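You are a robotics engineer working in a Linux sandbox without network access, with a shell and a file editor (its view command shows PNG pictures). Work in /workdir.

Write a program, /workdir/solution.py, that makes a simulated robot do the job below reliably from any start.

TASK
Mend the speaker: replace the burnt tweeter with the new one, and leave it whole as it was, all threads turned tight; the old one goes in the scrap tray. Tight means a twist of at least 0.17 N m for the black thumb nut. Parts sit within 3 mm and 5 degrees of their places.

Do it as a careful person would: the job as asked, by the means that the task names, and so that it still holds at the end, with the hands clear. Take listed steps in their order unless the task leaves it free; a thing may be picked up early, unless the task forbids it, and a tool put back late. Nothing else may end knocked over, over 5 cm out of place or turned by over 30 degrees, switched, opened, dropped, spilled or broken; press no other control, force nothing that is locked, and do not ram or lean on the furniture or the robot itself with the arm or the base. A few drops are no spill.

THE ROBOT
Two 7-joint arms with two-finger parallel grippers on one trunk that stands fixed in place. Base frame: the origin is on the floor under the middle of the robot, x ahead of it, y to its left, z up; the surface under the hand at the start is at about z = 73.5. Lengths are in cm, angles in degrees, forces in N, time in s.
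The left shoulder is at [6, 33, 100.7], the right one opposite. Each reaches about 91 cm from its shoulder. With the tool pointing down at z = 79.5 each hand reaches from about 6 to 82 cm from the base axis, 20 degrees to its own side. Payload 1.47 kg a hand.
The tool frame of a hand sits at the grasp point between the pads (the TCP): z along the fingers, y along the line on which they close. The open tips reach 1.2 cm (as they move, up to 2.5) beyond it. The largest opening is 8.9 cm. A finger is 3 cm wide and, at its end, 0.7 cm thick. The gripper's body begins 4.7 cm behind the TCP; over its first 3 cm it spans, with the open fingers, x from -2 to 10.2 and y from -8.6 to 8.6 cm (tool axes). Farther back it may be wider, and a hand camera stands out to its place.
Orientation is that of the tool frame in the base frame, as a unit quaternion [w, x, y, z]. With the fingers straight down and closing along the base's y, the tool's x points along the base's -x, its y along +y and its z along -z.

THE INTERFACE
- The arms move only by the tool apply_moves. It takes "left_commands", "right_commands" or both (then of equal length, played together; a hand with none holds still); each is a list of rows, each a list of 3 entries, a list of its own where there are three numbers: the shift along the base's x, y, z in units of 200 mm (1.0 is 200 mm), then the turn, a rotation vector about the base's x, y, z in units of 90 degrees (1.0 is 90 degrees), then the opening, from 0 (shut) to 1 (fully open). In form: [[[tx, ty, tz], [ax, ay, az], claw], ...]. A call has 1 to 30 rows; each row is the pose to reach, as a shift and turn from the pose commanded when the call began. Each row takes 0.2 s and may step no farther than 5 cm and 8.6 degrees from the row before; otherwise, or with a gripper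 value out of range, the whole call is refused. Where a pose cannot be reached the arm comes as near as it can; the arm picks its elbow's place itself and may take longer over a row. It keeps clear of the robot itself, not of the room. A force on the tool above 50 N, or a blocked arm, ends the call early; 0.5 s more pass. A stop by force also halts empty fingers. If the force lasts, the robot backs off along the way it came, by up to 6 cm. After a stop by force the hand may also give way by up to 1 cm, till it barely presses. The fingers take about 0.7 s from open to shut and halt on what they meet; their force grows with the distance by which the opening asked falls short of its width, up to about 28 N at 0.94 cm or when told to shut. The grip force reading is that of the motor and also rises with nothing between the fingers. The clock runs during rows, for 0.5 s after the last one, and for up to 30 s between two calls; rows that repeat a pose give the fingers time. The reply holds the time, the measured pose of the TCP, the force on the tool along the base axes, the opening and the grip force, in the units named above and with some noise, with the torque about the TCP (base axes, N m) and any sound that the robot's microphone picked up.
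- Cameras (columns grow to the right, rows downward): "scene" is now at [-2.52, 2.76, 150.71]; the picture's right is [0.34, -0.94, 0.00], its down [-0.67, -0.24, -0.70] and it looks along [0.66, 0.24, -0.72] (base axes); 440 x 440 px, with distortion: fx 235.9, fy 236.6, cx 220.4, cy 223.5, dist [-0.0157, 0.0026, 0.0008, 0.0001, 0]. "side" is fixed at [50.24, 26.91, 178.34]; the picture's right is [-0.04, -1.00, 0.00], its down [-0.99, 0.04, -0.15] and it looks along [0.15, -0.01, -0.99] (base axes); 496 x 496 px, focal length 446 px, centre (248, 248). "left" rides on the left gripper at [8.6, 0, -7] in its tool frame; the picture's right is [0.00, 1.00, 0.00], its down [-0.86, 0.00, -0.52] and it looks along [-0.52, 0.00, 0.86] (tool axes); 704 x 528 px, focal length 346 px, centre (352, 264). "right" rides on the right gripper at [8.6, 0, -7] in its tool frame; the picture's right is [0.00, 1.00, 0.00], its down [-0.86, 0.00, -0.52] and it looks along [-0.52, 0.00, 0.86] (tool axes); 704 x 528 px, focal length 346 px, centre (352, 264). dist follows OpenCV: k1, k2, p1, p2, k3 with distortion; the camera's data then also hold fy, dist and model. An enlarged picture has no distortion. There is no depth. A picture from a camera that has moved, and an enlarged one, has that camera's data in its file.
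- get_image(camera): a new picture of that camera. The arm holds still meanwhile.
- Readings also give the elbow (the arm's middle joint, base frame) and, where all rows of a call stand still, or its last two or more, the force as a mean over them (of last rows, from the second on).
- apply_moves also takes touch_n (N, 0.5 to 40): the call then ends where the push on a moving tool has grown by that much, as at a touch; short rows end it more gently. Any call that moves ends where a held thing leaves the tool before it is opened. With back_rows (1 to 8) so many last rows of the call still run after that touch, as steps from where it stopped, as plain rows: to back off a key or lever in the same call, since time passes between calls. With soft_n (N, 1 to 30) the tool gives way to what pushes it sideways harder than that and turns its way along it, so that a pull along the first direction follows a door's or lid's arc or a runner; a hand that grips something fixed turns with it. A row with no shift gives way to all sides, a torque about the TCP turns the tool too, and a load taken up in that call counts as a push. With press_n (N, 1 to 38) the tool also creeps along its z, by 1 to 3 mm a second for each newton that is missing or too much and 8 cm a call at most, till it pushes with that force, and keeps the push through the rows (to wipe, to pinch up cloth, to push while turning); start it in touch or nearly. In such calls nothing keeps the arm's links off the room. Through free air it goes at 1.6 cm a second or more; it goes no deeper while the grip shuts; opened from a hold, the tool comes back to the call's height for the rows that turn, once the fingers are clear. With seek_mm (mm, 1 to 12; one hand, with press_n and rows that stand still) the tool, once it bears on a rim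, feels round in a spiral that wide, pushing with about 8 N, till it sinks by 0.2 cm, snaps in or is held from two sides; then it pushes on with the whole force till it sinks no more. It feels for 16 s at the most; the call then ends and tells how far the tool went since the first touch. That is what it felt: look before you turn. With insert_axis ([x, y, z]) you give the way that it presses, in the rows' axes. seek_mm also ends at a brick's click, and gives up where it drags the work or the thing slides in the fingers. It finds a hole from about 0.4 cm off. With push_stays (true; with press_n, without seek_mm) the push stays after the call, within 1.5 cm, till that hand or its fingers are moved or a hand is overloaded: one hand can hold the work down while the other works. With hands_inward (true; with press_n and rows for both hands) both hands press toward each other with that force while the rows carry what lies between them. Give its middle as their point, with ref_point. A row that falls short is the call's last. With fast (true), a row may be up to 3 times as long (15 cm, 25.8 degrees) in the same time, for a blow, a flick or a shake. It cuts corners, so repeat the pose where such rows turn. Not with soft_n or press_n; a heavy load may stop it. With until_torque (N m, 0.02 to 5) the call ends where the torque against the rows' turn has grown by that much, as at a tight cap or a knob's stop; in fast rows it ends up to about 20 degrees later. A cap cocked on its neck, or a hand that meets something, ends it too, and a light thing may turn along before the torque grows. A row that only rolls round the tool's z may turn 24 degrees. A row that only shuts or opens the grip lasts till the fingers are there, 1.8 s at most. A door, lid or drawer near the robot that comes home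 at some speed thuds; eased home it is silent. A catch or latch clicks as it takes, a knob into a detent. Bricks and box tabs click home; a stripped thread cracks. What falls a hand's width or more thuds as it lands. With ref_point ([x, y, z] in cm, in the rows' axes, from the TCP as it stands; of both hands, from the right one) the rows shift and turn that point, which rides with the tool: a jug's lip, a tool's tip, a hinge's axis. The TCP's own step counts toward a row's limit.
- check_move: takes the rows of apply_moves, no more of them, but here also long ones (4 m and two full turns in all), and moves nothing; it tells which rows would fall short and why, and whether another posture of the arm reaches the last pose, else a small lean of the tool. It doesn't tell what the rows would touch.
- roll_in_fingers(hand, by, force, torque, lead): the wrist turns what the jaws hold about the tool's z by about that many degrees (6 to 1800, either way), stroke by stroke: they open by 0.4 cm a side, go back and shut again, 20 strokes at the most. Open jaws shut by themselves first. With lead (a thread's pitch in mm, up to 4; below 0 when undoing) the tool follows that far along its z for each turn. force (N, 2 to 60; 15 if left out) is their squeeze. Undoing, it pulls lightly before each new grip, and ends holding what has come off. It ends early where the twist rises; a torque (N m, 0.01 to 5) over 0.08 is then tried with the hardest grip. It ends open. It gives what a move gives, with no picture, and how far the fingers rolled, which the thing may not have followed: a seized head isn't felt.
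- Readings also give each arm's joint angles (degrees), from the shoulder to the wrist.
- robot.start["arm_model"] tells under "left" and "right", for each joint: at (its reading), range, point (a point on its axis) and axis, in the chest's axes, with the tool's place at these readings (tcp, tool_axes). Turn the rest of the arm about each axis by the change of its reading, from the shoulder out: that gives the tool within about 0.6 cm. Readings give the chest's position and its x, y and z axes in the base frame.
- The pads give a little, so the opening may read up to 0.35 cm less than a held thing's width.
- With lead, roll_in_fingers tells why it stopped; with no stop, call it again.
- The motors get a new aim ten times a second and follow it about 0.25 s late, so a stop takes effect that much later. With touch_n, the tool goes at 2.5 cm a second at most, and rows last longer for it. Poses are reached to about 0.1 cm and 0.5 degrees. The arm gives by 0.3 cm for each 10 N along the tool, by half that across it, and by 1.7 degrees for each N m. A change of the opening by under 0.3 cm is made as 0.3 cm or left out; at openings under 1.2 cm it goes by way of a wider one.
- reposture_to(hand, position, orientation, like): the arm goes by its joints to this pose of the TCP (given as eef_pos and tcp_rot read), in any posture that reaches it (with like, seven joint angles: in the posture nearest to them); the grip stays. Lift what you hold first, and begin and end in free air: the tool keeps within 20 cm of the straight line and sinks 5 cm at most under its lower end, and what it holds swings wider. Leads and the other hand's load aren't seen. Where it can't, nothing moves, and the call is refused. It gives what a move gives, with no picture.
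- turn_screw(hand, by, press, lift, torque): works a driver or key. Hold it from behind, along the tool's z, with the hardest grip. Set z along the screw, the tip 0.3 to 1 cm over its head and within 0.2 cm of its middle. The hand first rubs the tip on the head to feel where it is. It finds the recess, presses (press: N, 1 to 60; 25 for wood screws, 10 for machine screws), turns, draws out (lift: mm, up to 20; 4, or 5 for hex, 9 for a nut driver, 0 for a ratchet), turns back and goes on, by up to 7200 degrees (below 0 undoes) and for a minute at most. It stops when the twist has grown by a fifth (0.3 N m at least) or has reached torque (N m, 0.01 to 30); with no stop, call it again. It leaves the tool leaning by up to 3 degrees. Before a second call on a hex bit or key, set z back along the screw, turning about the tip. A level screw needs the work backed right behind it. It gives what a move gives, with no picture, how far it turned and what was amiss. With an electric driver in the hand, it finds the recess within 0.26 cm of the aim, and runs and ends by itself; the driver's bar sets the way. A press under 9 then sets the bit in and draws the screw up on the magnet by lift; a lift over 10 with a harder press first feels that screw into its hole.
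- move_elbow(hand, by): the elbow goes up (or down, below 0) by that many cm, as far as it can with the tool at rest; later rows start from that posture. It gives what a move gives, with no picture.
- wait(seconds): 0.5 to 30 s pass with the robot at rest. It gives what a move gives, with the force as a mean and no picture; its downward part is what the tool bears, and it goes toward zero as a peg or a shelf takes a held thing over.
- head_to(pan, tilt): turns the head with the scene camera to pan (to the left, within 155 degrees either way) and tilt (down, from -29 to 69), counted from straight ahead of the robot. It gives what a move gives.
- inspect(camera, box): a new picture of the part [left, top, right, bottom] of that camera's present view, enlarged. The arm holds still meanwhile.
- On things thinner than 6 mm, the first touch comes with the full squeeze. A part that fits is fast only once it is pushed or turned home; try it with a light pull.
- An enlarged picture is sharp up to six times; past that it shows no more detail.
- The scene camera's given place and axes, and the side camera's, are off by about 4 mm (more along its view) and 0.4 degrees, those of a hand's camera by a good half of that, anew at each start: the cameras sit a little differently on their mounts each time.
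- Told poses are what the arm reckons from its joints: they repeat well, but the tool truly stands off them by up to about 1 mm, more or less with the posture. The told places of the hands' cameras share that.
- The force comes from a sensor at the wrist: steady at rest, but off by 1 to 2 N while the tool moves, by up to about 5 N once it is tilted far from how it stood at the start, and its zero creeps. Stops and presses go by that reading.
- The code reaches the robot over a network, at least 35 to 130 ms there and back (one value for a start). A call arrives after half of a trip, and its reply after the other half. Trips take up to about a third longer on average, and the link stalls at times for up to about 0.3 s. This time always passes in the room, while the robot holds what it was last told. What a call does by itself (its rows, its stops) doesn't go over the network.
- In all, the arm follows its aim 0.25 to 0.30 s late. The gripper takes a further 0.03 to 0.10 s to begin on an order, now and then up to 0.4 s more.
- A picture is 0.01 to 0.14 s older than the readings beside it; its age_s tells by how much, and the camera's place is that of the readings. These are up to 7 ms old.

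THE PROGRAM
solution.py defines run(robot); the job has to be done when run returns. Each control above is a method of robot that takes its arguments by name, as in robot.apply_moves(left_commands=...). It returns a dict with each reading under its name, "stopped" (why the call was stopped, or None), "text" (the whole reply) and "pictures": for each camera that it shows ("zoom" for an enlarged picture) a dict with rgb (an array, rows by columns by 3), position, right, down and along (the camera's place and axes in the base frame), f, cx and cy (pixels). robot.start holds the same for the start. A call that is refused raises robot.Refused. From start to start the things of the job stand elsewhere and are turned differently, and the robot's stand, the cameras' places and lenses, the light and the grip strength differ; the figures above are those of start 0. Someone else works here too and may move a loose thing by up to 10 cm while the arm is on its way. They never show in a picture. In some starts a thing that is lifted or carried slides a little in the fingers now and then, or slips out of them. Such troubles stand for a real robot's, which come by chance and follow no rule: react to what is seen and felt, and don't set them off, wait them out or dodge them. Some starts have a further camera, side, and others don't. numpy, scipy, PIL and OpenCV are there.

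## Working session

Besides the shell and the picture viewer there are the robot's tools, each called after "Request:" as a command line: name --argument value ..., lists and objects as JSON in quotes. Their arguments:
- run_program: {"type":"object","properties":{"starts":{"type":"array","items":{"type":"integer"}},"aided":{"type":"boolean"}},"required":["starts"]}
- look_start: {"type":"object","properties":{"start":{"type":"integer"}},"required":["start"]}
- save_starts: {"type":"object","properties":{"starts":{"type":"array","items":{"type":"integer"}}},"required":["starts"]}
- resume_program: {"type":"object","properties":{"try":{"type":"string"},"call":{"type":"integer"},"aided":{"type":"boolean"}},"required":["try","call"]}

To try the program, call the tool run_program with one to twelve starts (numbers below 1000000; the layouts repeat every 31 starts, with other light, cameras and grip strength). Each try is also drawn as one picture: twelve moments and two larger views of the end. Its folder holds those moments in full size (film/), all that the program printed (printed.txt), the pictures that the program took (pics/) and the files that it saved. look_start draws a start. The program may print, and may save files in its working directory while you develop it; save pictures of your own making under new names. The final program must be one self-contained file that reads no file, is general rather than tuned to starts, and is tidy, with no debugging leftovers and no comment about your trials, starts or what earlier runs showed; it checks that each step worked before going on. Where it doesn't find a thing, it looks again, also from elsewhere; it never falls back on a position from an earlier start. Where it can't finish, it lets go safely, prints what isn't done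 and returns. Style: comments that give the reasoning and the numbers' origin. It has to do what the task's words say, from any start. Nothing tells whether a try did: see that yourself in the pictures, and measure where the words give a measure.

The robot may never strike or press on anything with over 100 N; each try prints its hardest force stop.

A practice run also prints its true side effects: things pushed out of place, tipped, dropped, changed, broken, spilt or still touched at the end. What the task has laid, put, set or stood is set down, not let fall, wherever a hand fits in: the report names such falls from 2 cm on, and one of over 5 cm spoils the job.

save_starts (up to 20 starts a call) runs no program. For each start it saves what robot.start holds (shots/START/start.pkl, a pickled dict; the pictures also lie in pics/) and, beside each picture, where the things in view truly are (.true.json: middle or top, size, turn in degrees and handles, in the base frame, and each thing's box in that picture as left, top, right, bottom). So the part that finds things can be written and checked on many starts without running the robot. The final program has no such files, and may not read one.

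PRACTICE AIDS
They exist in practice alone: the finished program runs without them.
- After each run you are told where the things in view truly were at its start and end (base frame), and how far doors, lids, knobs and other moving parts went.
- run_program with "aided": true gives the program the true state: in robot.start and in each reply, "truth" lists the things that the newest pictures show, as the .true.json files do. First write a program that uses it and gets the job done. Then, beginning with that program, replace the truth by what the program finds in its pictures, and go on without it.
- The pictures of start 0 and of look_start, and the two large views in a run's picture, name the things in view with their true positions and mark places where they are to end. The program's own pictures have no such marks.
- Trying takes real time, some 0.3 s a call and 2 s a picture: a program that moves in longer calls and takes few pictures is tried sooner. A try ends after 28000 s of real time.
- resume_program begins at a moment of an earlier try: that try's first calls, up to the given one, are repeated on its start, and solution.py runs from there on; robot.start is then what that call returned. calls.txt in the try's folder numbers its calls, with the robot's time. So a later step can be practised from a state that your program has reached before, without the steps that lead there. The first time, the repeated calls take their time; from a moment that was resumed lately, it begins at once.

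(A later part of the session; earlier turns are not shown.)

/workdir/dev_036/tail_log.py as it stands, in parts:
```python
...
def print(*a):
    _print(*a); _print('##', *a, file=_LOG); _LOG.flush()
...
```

View /workdir/runs/044_start400/film.png

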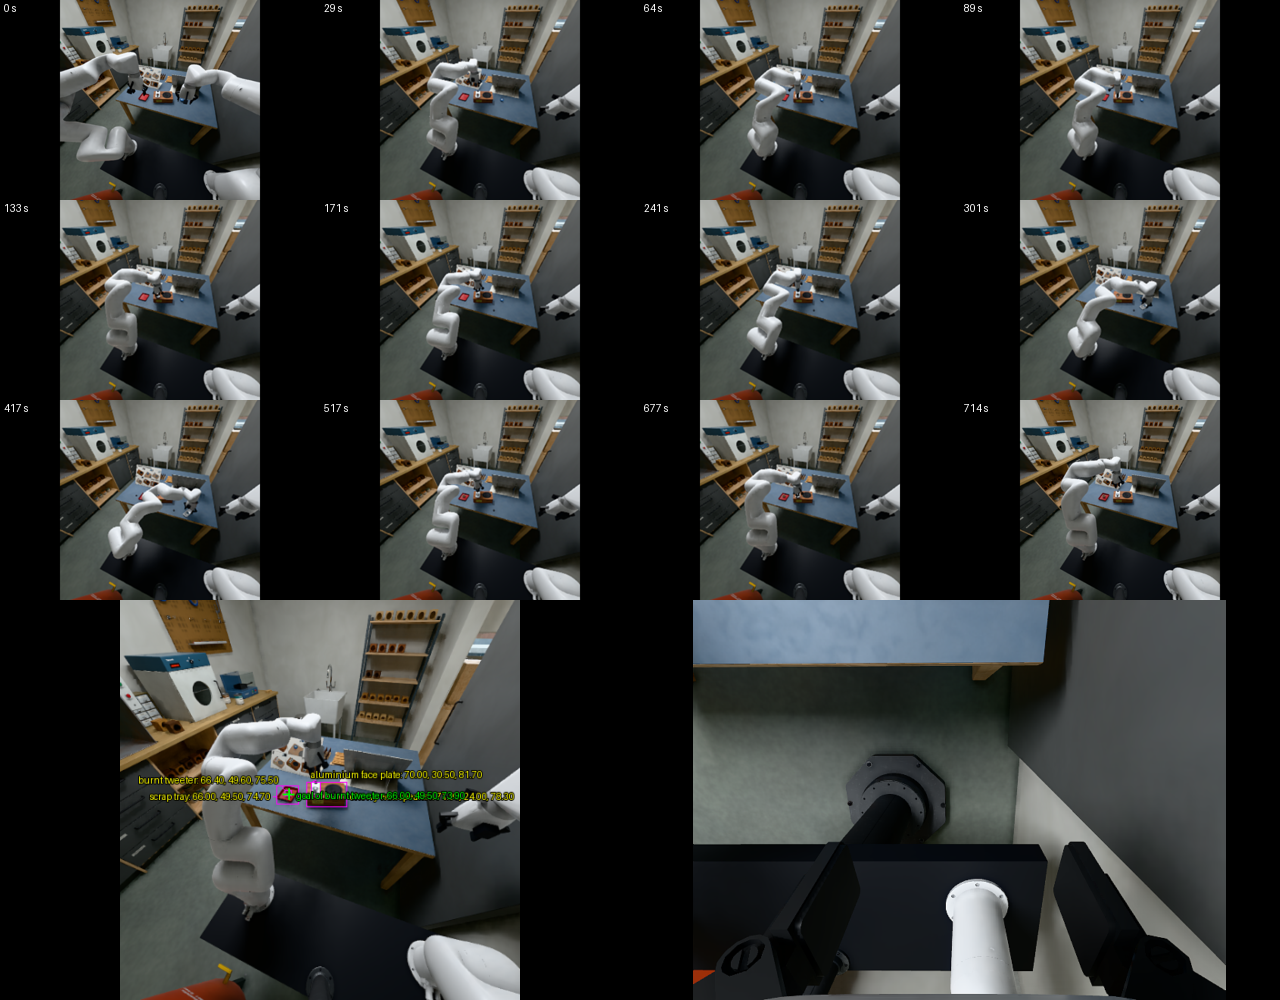

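Request:
run_program --starts '[402,403,404,405]'

```text
start 402: the program ran to its end; ended at 702 s after 420 calls; force stops 0; side effects: none; picture: runs/045_start402/film.png
truly, at the start (base frame, cm): cherry wall speaker middle [74.5, 15.0, 78.3], turned -104.0 degrees; new tweeter middle [55.3, 0.4, 75.1], turned 95.0 degrees; aluminium face plate middle [76.1, 21.6, 81.7], turned -104.0 degrees; black thumb nut middle [71.7, 22.7, 83.1], turned -104.0 degrees; black thumb nut middle [80.5, 20.5, 83.1], turned -104.0 degrees; burnt tweeter middle [76.1, 21.6, 80.8], turned -104.0 degrees; scrap top [66.0, 39.5, 73.9], turned -90.0 degrees; scrap tray middle [66.0, 39.5, 74.7], turned -90.0 degrees
truly, at the end (base frame, cm): cherry wall speaker middle [73.1, 15.4, 78.3], turned -104.0 degrees; new tweeter middle [74.7, 22.0, 80.8], turned 112.0 degrees; aluminium face plate middle [74.8, 22.1, 81.7], turned -104.0 degrees; black thumb nut middle [70.4, 23.1, 83.1], turned -55.0 degrees; black thumb nut middle [79.1, 20.9, 83.1], turned 21.0 degrees; burnt tweeter middle [65.9, 39.4, 75.5], turned -78.0 degrees; scrap top [66.0, 39.5, 73.9], turned -90.0 degrees; scrap tray middle [66.0, 39.5, 74.7], turned -90.0 degrees; leaflet middle [98.6, 39.5, 86.8], turned -83.0 degrees
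Done: find the speaker, the tray and the new tweeter.
Done: measure the speaker.
Done: take off the near nut.
Done: take off the far nut.
Done: take off the face plate.
Done: put the burnt tweeter in the scrap tray.
Done: put the new tweeter in.
Done: put the face plate back.
Done: screw the far nut tight.
Done: screw the near nut tight.
Done: slide the speaker back.

start 403: the program ran to its end; ended at 687 s after 376 calls; force stops 0; side effects: none; picture: runs/045_start403/film.png
truly, at the start (base frame, cm): cherry wall speaker middle [67.3, 26.4, 78.3], turned -111.0 degrees; new tweeter middle [66.0, 2.5, 75.1], turned 76.0 degrees; aluminium face plate middle [69.7, 32.8, 81.7], turned -111.0 degrees; black thumb nut middle [65.5, 34.4, 83.1], turned -111.0 degrees; black thumb nut middle [73.9, 31.2, 83.1], turned -111.0 degrees; burnt tweeter middle [69.7, 32.8, 80.8], turned -111.0 degrees; scrap top [66.0, 49.5, 73.9], turned -90.0 degrees
truly, at the end (base frame, cm): cherry wall speaker middle [67.2, 26.5, 78.3], turned -111.0 degrees; new tweeter middle [69.6, 32.9, 80.8], turned 86.0 degrees; aluminium face plate middle [69.6, 32.9, 81.7], turned -111.0 degrees; black thumb nut middle [65.4, 34.5, 83.1], turned 135.0 degrees; black thumb nut middle [73.8, 31.3, 83.1], turned 46.0 degrees; burnt tweeter middle [66.0, 49.6, 75.5], turned -96.0 degrees; scrap top [66.0, 49.5, 73.9], turned -90.0 degrees; scrap tray middle [66.0, 49.5, 74.7], turned -90.0 degrees; leaflet middle [95.0, 50.0, 86.8], turned -87.0 degrees
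Done: find the speaker, the tray and the new tweeter.
Done: measure the speaker.
Done: take off the near nut.
Done: take off the far nut.
Done: take off the face plate.
Done: put the burnt tweeter in the scrap tray.
Done: put the new tweeter in.
Done: put the face plate back.
Done: screw the far nut tight.
Done: screw the near nut tight.
Done: slide the speaker back.

start 404: the program ran to its end; ended at 669 s after 389 calls; force stops 0; side effects: none; picture: runs/045_start404/film.png
truly, at the start (base frame, cm): cherry wall speaker middle [67.3, 21.6, 78.3], turned -40.0 degrees; new tweeter middle [57.4, 1.5, 75.1], turned 39.0 degrees; aluminium face plate middle [62.1, 26.0, 81.7], turned -40.0 degrees; black thumb nut middle [59.2, 22.5, 83.1], turned -40.0 degrees; black thumb nut middle [65.0, 29.4, 83.1], turned -40.0 degrees; burnt tweeter middle [62.1, 26.0, 80.8], turned -40.0 degrees; scrap top [66.0, 44.5, 73.9], turned -90.0 degrees; scrap tray middle [66.0, 44.5, 74.7], turned -90.0 degrees
truly, at the end (base frame, cm): cherry wall speaker middle [67.2, 21.7, 78.3], turned -41.0 degrees; new tweeter middle [62.1, 26.1, 80.8], turned 118.0 degrees; aluminium face plate middle [62.1, 26.2, 81.7], turned -41.0 degrees; black thumb nut middle [59.1, 22.8, 83.1], turned 124.0 degrees; black thumb nut middle [65.1, 29.6, 83.1], turned 71.0 degrees; burnt tweeter middle [66.1, 44.7, 75.5], turned -29.0 degrees; scrap top [66.1, 44.5, 73.9], turned -90.0 degrees; scrap tray middle [66.1, 44.5, 74.7], turned -90.0 degrees
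Done: find the speaker, the tray and the new tweeter.
Done: measure the speaker.
Done: take off the near nut.
Done: take off the far nut.
Done: take off the face plate.
Done: put the burnt tweeter in the scrap tray.
Done: put the new tweeter in.
Done: put the face plate back.
Done: screw the far nut tight.
Done: screw the near nut tight.
Done: slide the speaker back.

start 405: the program ran to its end; ended at 647 s after 374 calls; force stops 0; side effects: none; picture: runs/045_start405/film.png
truly, at the start (base frame, cm): cherry wall speaker middle [72.6, 22.5, 78.3], turned -62.0 degrees; new tweeter middle [68.9, 0.4, 75.1], turned 106.0 degrees; aluminium face plate middle [69.5, 28.5, 81.7], turned -62.0 degrees; black thumb nut middle [65.5, 26.5, 83.1], turned -62.0 degrees; black thumb nut middle [73.5, 30.6, 83.1], turned -62.0 degrees; burnt tweeter middle [69.5, 28.5, 80.8], turned -62.0 degrees; scrap top [71.0, 44.5, 73.9], turned -90.0 degrees
truly, at the end (base frame, cm): cherry wall speaker middle [72.5, 22.5, 78.3], turned -63.0 degrees; new tweeter middle [69.4, 28.5, 80.8], turned 163.0 degrees; aluminium face plate middle [69.4, 28.6, 81.7], turned -63.0 degrees; black thumb nut middle [65.4, 26.5, 83.1], turned 77.0 degrees; black thumb nut middle [73.4, 30.7, 83.1], turned 61.0 degrees; burnt tweeter middle [71.0, 44.6, 75.5], turned -52.0 degrees; scrap top [71.0, 44.5, 73.9], turned -90.0 degrees; scrap tray middle [71.0, 44.5, 74.7], turned -90.0 degrees; leaflet middle [99.2, 43.9, 86.8], turned -84.0 degrees
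Done: find the speaker, the tray and the new tweeter.
Done: measure the speaker.
Done: take off the near nut.
Done: take off the far nut.
Done: take off the face plate.
Done: put the burnt tweeter in the scrap tray.
Done: put the new tweeter in.
Done: put the face plate back.
Done: screw the far nut tight.
Done: screw the near nut tight.
Done: slide the speaker back.
```

```bash
cd /workdir; uptime; ps aux --sort=-%cpu | head -5; for d in runs/044_* runs/045_*; do echo $d $(stat -c '%y' $d/film.png) $(ls $d/pics | wc -l); done
```

```text
 00:20:28 up 21:33,  0 users,  load average: 0.22, 0.08, 0.08
USER       PID %CPU %MEM    VSZ   RSS TTY      STAT START   TIME COMMAND
root         1  0.6  0.3  67380 14892 ?        S<Ll Dec24   7:56 /process_api --firecracker-init --addr 0.0.0.0:2024 --max-ws-buffer-size 32768 --block-local-connections --log-vsock-port 5002 --control-vsock-port 5001 --listen-vsock-port 2024 --tcp-readiness-only --auth-required
root      7352  0.5  0.0      0     0 ?        I    Dec24   3:53 [kdamond.0]
root     12486  0.0  0.0      0     0 ?        I    Dec24   0:00 [kworker/1:0-virtio_vsock]
runs/044_start400 1970-01-01 00:00:00.000000000 +0000 134
runs/044_start401 1970-01-01 00:00:00.000000000 +0000 140
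runs/045_start402 1970-01-01 00:00:00.000000000 +0000 152
runs/045_start403 1970-01-01 00:00:00.000000000 +0000 126
runs/045_start404 1970-01-01 00:00:00.000000000 +0000 130
runs/045_start405 1970-01-01 00:00:00.000000000 +0000 120
```

Request:
run_program --starts '[406,407,408,409]'

```text
start 406: the program ran to its end; ended at 665 s after 374 calls; force stops 0; side effects: none; picture: runs/046_start406/film.png
truly, at the start (base frame, cm): cherry wall speaker middle [69.0, 7.8, 78.3], turned -74.0 degrees; new tweeter middle [53.5, -1.3, 75.1], turned 57.0 degrees; aluminium face plate middle [67.0, 14.4, 81.7], turned -74.0 degrees; black thumb nut middle [62.7, 13.1, 83.1], turned -74.0 degrees; black thumb nut middle [71.4, 15.6, 83.1], turned -74.0 degrees; burnt tweeter middle [67.0, 14.4, 80.8], turned -74.0 degrees; scrap top [66.0, 39.5, 73.9], turned -90.0 degrees; scrap tray middle [66.0, 39.5, 74.7], turned -90.0 degrees
truly, at the end (base frame, cm): cherry wall speaker middle [68.9, 7.9, 78.3], turned -74.0 degrees; new tweeter middle [67.0, 14.4, 80.8], turned 103.0 degrees; aluminium face plate middle [67.0, 14.4, 81.7], turned -74.0 degrees; black thumb nut middle [62.6, 13.2, 83.1], turned 30.0 degrees; black thumb nut middle [71.3, 15.7, 83.1], turned 48.0 degrees; burnt tweeter middle [66.4, 39.4, 75.5], turned -53.0 degrees; scrap top [66.0, 39.5, 73.9], turned -90.0 degrees; scrap tray middle [66.0, 39.5, 74.7], turned -90.0 degrees; leaflet middle [97.4, 35.2, 86.8], turned -91.0 degrees
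Done: find the speaker, the tray and the new tweeter.
Done: measure the speaker.
Done: take off the near nut.
Done: take off the far nut.
Done: take off the face plate.
Done: put the burnt tweeter in the scrap tray.
Done: put the new tweeter in.
Done: put the face plate back.
Done: screw the far nut tight.
Done: screw the near nut tight.
Done: slide the speaker back.

start 407: the program ran to its end; ended at 721 s after 412 calls; force stops 0; side effects: none; picture: runs/046_start407/film.png
truly, at the start (base frame, cm): cherry wall speaker middle [65.8, 16.5, 78.3], turned -64.0 degrees; new tweeter middle [67.8, -4.2, 75.1], turned -29.0 degrees; aluminium face plate middle [62.8, 22.6, 81.7], turned -64.0 degrees; black thumb nut middle [58.8, 20.6, 83.1], turned -64.0 degrees; black thumb nut middle [66.9, 24.5, 83.1], turned -64.0 degrees; burnt tweeter middle [62.8, 22.6, 80.8], turned -64.0 degrees; scrap top [66.0, 39.5, 73.9], turned -90.0 degrees; scrap tray middle [66.0, 39.5, 74.7], turned -90.0 degrees
truly, at the end (base frame, cm): cherry wall speaker middle [65.6, 16.5, 78.3], turned -65.0 degrees; new tweeter middle [62.8, 22.6, 80.8], turned 43.0 degrees; aluminium face plate middle [62.8, 22.7, 81.7], turned -65.0 degrees; black thumb nut middle [58.7, 20.8, 83.1], turned 119.0 degrees; black thumb nut middle [66.9, 24.6, 83.1], turned 57.0 degrees; burnt tweeter middle [66.0, 39.3, 75.5], turned -44.0 degrees; scrap top [66.0, 39.5, 73.9], turned -90.0 degrees; scrap tray middle [66.0, 39.5, 74.7], turned -90.0 degrees
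Done: find the speaker, the tray and the new tweeter.
Done: measure the speaker.
Done: take off the near nut.
Done: take off the far nut.
Done: take off the face plate.
Done: put the burnt tweeter in the scrap tray.
Done: put the new tweeter in.
Done: put the face plate back.
Done: screw the far nut tight.
Done: screw the near nut tight.
Done: slide the speaker back.

start 408: the program ran to its end; ended at 804 s after 455 calls; force stops 0; side effects: none; picture: runs/046_start408/film.png
truly, at the start (base frame, cm): cherry wall speaker middle [73.2, 12.6, 78.3], turned -91.0 degrees; new tweeter middle [63.5, -11.6, 75.1], turned 143.0 degrees; aluminium face plate middle [73.3, 19.4, 81.7], turned -91.0 degrees; black thumb nut middle [68.8, 19.5, 83.1], turned -91.0 degrees; black thumb nut middle [77.8, 19.4, 83.1], turned -91.0 degrees; burnt tweeter middle [73.3, 19.4, 80.8], turned -91.0 degrees; scrap top [71.0, 39.5, 73.9], turned -90.0 degrees
truly, at the end (base frame, cm): cherry wall speaker middle [72.2, 13.0, 78.3], turned -90.0 degrees; new tweeter middle [72.2, 19.8, 80.8], turned -173.0 degrees; aluminium face plate middle [72.3, 19.9, 81.7], turned -90.0 degrees; black thumb nut middle [67.7, 19.8, 83.1], turned 33.0 degrees; black thumb nut middle [76.7, 19.8, 83.1], turned 33.0 degrees; burnt tweeter middle [71.2, 39.3, 75.5], turned -74.0 degrees; scrap top [71.0, 39.5, 73.9], turned -90.0 degrees; scrap tray middle [71.0, 39.5, 74.7], turned -90.0 degrees
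Done: find the speaker, the tray and the new tweeter.
Done: measure the speaker.
Done: take off the near nut.
Trouble: the far nut slipped out of the fingers.
Done: take off the far nut.
Done: take off the face plate.
Done: put the burnt tweeter in the scrap tray.
Done: put the new tweeter in.
Done: put the face plate back.
Done: screw the far nut tight.
Done: screw the near nut tight.
Done: slide the speaker back.

start 409: the program ran to its end; ended at 785 s after 436 calls; force stops 0; side effects: none; picture: runs/046_start409/film.png
truly, at the start (base frame, cm): cherry wall speaker middle [71.0, 20.6, 78.3], turned -84.0 degrees; new tweeter middle [59.7, 1.7, 75.1], turned 116.0 degrees; aluminium face plate middle [70.3, 27.3, 81.7], turned -84.0 degrees; black thumb nut middle [65.8, 26.9, 83.1], turned -84.0 degrees; black thumb nut middle [74.7, 27.8, 83.1], turned -84.0 degrees; burnt tweeter middle [70.3, 27.3, 80.8], turned -84.0 degrees; scrap top [66.0, 44.5, 73.9], turned -90.0 degrees
truly, at the end (base frame, cm): cherry wall speaker middle [70.9, 20.7, 78.3], turned -85.0 degrees; new tweeter middle [70.2, 27.5, 80.8], turned 152.0 degrees; aluminium face plate middle [70.2, 27.5, 81.7], turned -85.0 degrees; black thumb nut middle [65.8, 27.1, 83.1], turned 42.0 degrees; black thumb nut middle [74.7, 27.9, 83.1], turned 34.0 degrees; burnt tweeter middle [66.2, 44.6, 75.5], turned -73.0 degrees; scrap top [66.0, 44.5, 73.9], turned -90.0 degrees; scrap tray middle [66.0, 44.5, 74.7], turned -90.0 degrees
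Done: find the speaker, the tray and the new tweeter.
Done: measure the speaker.
Done: take off the near nut.
Done: take off the far nut.
Done: take off the face plate.
Done: put the burnt tweeter in the scrap tray.
Done: put the new tweeter in.
Trouble: the face plate slipped out of the fingers.
Trouble: the face plate slipped out of the fingers.
Done: put the face plate back.
Done: screw the far nut tight.
Done: screw the near nut tight.
Done: slide the speaker back.
```

```bash
cd /workdir; ls runs/046_start409; wc -l runs/046_start409/calls.txt; tail -60 runs/046_start409/calls.txt | cut -c1-260; echo; grep -n -i -E "truth|open\(|pickle|\.json|imwrite|debug|TODO|start [0-9]|trial|earlier run|aided|emulat" solution.py
```

```text
calls.txt
film
film.png
pics
printed.txt
solution.py
436 runs/046_start409/calls.txt
377 672.3 s apply_moves
378 673.7 s apply_moves
379 675.6 s apply_moves
380 677.8 s apply_moves
381 680.0 s apply_moves
382 682.2 s apply_moves
383 683.4 s apply_moves
384 684.4 s apply_moves
385 685.8 s apply_moves
386 686.5 s apply_moves
387 689.5 s apply_moves
388 690.5 s apply_moves
389 694.3 s apply_moves
390 697.7 s apply_moves
391 698.7 s apply_moves
392 702.5 s apply_moves
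393 705.7 s apply_moves
394 706.7 s apply_moves
395 710.1 s apply_moves
396 713.2 s apply_moves
397 714.2 s apply_moves
398 717.4 s apply_moves
399 720.6 s apply_moves
400 721.6 s apply_moves
401 724.8 s apply_moves
402 728.3 s apply_moves
403 729.3 s apply_moves
404 732.5 s apply_moves
405 735.7 s apply_moves
406 736.7 s apply_moves
407 740.0 s apply_moves
408 743.2 s apply_moves
409 744.2 s apply_moves
410 747.6 s apply_moves
411 751.4 s apply_moves
412 752.4 s apply_moves
413 754.8 s apply_moves
414 755.8 s apply_moves
415 759.3 s apply_moves
416 761.9 s apply_moves
417 763.1 s apply_moves
418 764.3 s apply_moves
419 765.5 s apply_moves
420 766.7 s apply_moves
421 767.9 s apply_moves
422 769.1 s apply_moves
423 770.2 s apply_moves
424 771.4 s apply_moves
425 772.6 s apply_moves
426 773.8 s apply_moves
427 775.0 s apply_moves
428 776.2 s apply_moves
429 777.4 s apply_moves
430 778.6 s apply_moves
431 779.7 s apply_moves
432 781.1 s apply_moves
433 782.5 s apply_moves
434 782.6 s get_image
435 782.9 s inspect
436 784.6 s apply_moves
```

View /workdir/runs/046_start409/film.png

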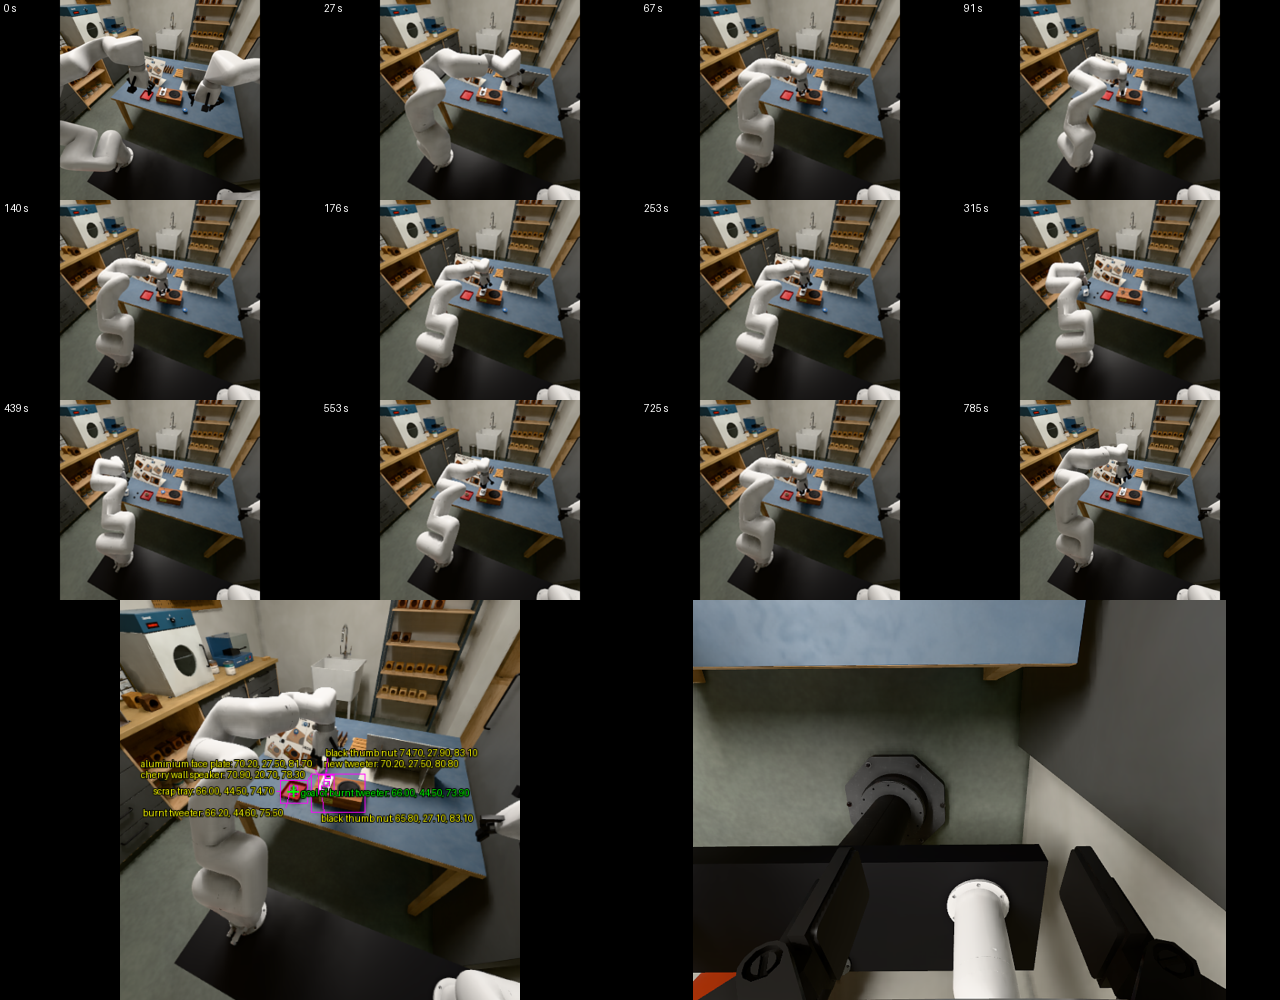

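```bash
cd /workdir; grep -n -i -E "tight|twist" solution.py | head -60
```

```text
85:TIGHT = 0.17                    # N m, as the task sets it
695:    def twist(self, hand):
771:        swing = self.twist(target) - self.twist(start)
974:        for twist in (-90, -30, 30, 90):
976:            hand = arm.peering(hand_pose(above, arm.bearing(point) + twist), point)
1093:            twist = abs(arm.twist(hand))
1094:            if twist <= 100 and arm.reaches(shifted(hand, (0, 0, 2))):
1098:                options.append((cost + twist / 100 + 6 * (arm is self.right), arm, hand))
1319:        for twist, along, height in spots:
1321:            hand = hand_pose(point, arm.bearing(point) + twist)
1557:    def tighten(self, nut):
1558:        """Turns on till the pads slip, then reads the twist in small steps; True if it is tight."""
1559:        arm, twists = self.left, []
1568:            twists.append(arm["ft_torque"][2] - idle)
1571:        return sorted(twists)[-3] >= TIGHT + 0.02
1596:            back = arm.twist(start) - arm.twist(arm.aim)
1603:            if not free and self.tighten(nut):
1605:        raise Setback(f"the {nut.name} doesn't get tight")
1617:                ("screw the far nut tight", lambda: self.screw_on(far)),
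1618:                ("screw the near nut tight", lambda: self.screw_on(near)),
```

```bash
cd /workdir; sed -n 1555,1675p solution.py; cmp solution.py runs/046_start409/solution.py && echo same-as-run; python3 - <<'E'
import glob
from PIL import Image
ims=[]
for d in sorted(glob.glob('runs/04[456]_start4*')):
    f=sorted(glob.glob(d+'/pics/*zoom*.png'))[-1]
    print(f)
    ims.append(Image.open(f).convert('RGB').resize((320,320)))
M=Image.new('RGB',(320*5,640))
for i,im in enumerate(ims): M.paste(im,(320*(i%5),320*(i//5)))
M.save('dev/last_ten_ends.png')
E
```

```text
        nut.at = upright(self.stud(nut, NUT_START))

    def tighten(self, nut):
        """Turns on till the pads slip, then reads the twist in small steps; True if it is tight."""
        arm, twists = self.left, []
        arm.set_claw(nut.claw)
        # With their tips right down at the plate, the pads carry about 0.3 N m instead of 0.23.
        point = self.stud(nut, NUT_SEAT + nut.grip - 0.2)
        arm.move(hand_pose(point, arm.bearing(point) + STROKE / 2))
        idle = arm["ft_torque"][2]
        self.roll(90 - STROKE, 0.0)
        for _ in range(15):
            self.roll(-6, 0.0)
            twists.append(arm["ft_torque"][2] - idle)
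        arm.set_claw(nut.claw)
        # The reading chatters as the pads slip over the knurls, so one high value isn't enough.
        return sorted(twists)[-3] >= TIGHT + 0.02

    def check_down(self, nut):
        """Seen at a slant, a nut that has jammed short of the plate seems to stand off its stud."""
        arm = self.left
        point = self.stud(nut, NUT_SEAT)
        nut.at = upright(point)
        arm.move(arm.within_reach(hand_pose(point + (0, 0, nut.grip + 4), yaw_of(arm.aim))), 2.0)
        view = arm.look()
        if not (self.see_again(view, self.speaker) and self.see(view, nut, point, 1.5)
                and gap(nut.place, self.stud(nut, 0)) < 0.15):
            raise Setback(f"the {nut.name} isn't down on the face plate")

    def screw_on(self, nut):
        arm = self.left
        self.draw_speaker_near()
        if nut in self.threaded:
            self.approach(nut)
        else:
            self.start_nut(nut)
        arm.set_claw(nut.claw)
        height = nut.place[2] - SPEAKER_Z
        for _ in range(16):
            point = self.stud(nut, height + nut.grip)
            start = hand_pose(point, arm.bearing(point) + STROKE / 2)
            back = arm.twist(start) - arm.twist(arm.aim)
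            if gap(arm.aim[:3, 3], point) < 0.5 and back > 24:
                self.roll(back, nut.claw)
            self.travel(arm, start)
            free = self.roll(-STROKE, 0.0, until_torque=0.12)
            height = max(height - PITCH * STROKE / 360, NUT_SEAT)
            nut.at = upright(self.stud(nut, height))
            if not free and self.tighten(nut):
                return self.check_down(nut)
        raise Setback(f"the {nut.name} doesn't get tight")

    def steps(self):
        near, far = self.nuts
        return [("find the speaker, the tray and the new tweeter", self.survey),
                ("measure the speaker", self.study_speaker),
                ("take off the near nut", lambda: self.take_off_nut(near)),
                ("take off the far nut", lambda: self.take_off_nut(far)),
                ("take off the face plate", self.take_off_plate),
                ("put the burnt tweeter in the scrap tray", self.scrap_burnt_tweeter),
                ("put the new tweeter in", self.fit_new_tweeter),
                ("put the face plate back", self.fit_plate),
                ("screw the far nut tight", lambda: self.screw_on(far)),
                ("screw the near nut tight", lambda: self.screw_on(near)),
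                ("slide the speaker back", self.put_speaker_back)]

    def back_off(self):
        """Goes straight up out of whatever the hands are among, with any load that comes along."""
        for arm in (self.left, self.right):
            if not arm.load and arm.claw == 0:
                arm.set_claw(min((arm["width"] + 1.5) / FULL_OPENING, 1.0))
            if arm.pose[2, 3] < CLEAR_Z + 3:
                up = arm.within_reach(shifted(arm.aim, (0, 0, 4)))
                if not arm.follow(up, 0.5, touch_n=10) and arm.load:
                    arm.release()
                    arm.move(up, 1.0)

    def let_go(self):
        """Sets down what is still held, if need be right where it is, and lifts the hands clear."""
        for arm in (self.left, self.right):
            with contextlib.suppress(Setback, arm.robot.Refused):
                if arm.load:
                    self.set_aside(arm)
            with contextlib.suppress(Setback, arm.robot.Refused):
                if arm.load:
                    arm.follow(shifted(arm.aim, (0, 0, TABLE_Z - arm.aim[2, 3])), 0.4, touch_n=4)
                    arm.release()
            with contextlib.suppress(Setback, arm.robot.Refused):
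                self.back_off()
                if arm.aim[2, 3] < SPEAKER_Z + 15:
                    arm.rise(SPEAKER_Z + 18 - arm.aim[2, 3], 3.0)

    def persist(self, step):
        """Tries a step, and after a setback again from what is then seen. True once it is done."""
        searches = 0
        for attempt in range(8):
            try:
                if attempt:
                    self.back_off()
                if attempt in (3, 6):  # what fails time and again may come from a bad grip
                    for arm in (self.left, self.right):
                        if arm.load:
                            self.set_aside(arm)
                step()
                return True
            except (Setback, self.left.robot.Refused) as trouble:
                print(f"Trouble: {trouble}.")
                searches += isinstance(trouble, Lost)
                if searches == 3:  # then it has left the table, and no arm reaches the floor
                    break
        return False


def run(robot):
    repair = Repair(robot)
    steps = repair.steps()
    while steps and repair.persist(steps[0][1]):
        print(f"Done: {steps.pop(0)[0]}.")
    repair.let_go()
    if steps:
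        print("Not done:", "; ".join(what for what, _ in steps))
same-as-run
runs/044_start400/pics/451_zoom.png
runs/044_start401/pics/460_zoom.png
runs/045_start402/pics/448_zoom.png
runs/045_start403/pics/422_zoom.png
runs/045_start404/pics/436_zoom.png
runs/045_start405/pics/420_zoom.png
runs/046_start406/pics/421_zoom.png
runs/046_start407/pics/459_zoom.png
runs/046_start408/pics/492_zoom.png
runs/046_start409/pics/485_zoom.png
```

View /workdir/dev/last_ten_ends.png

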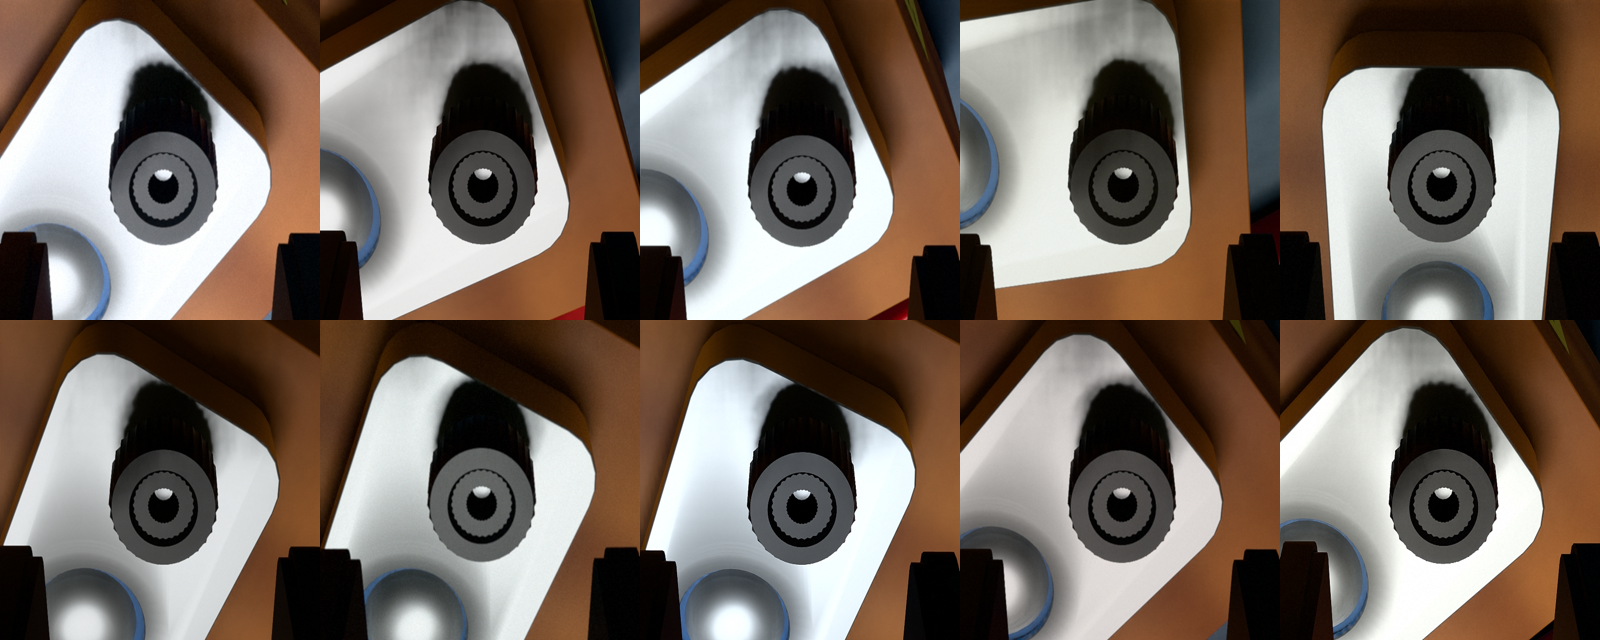

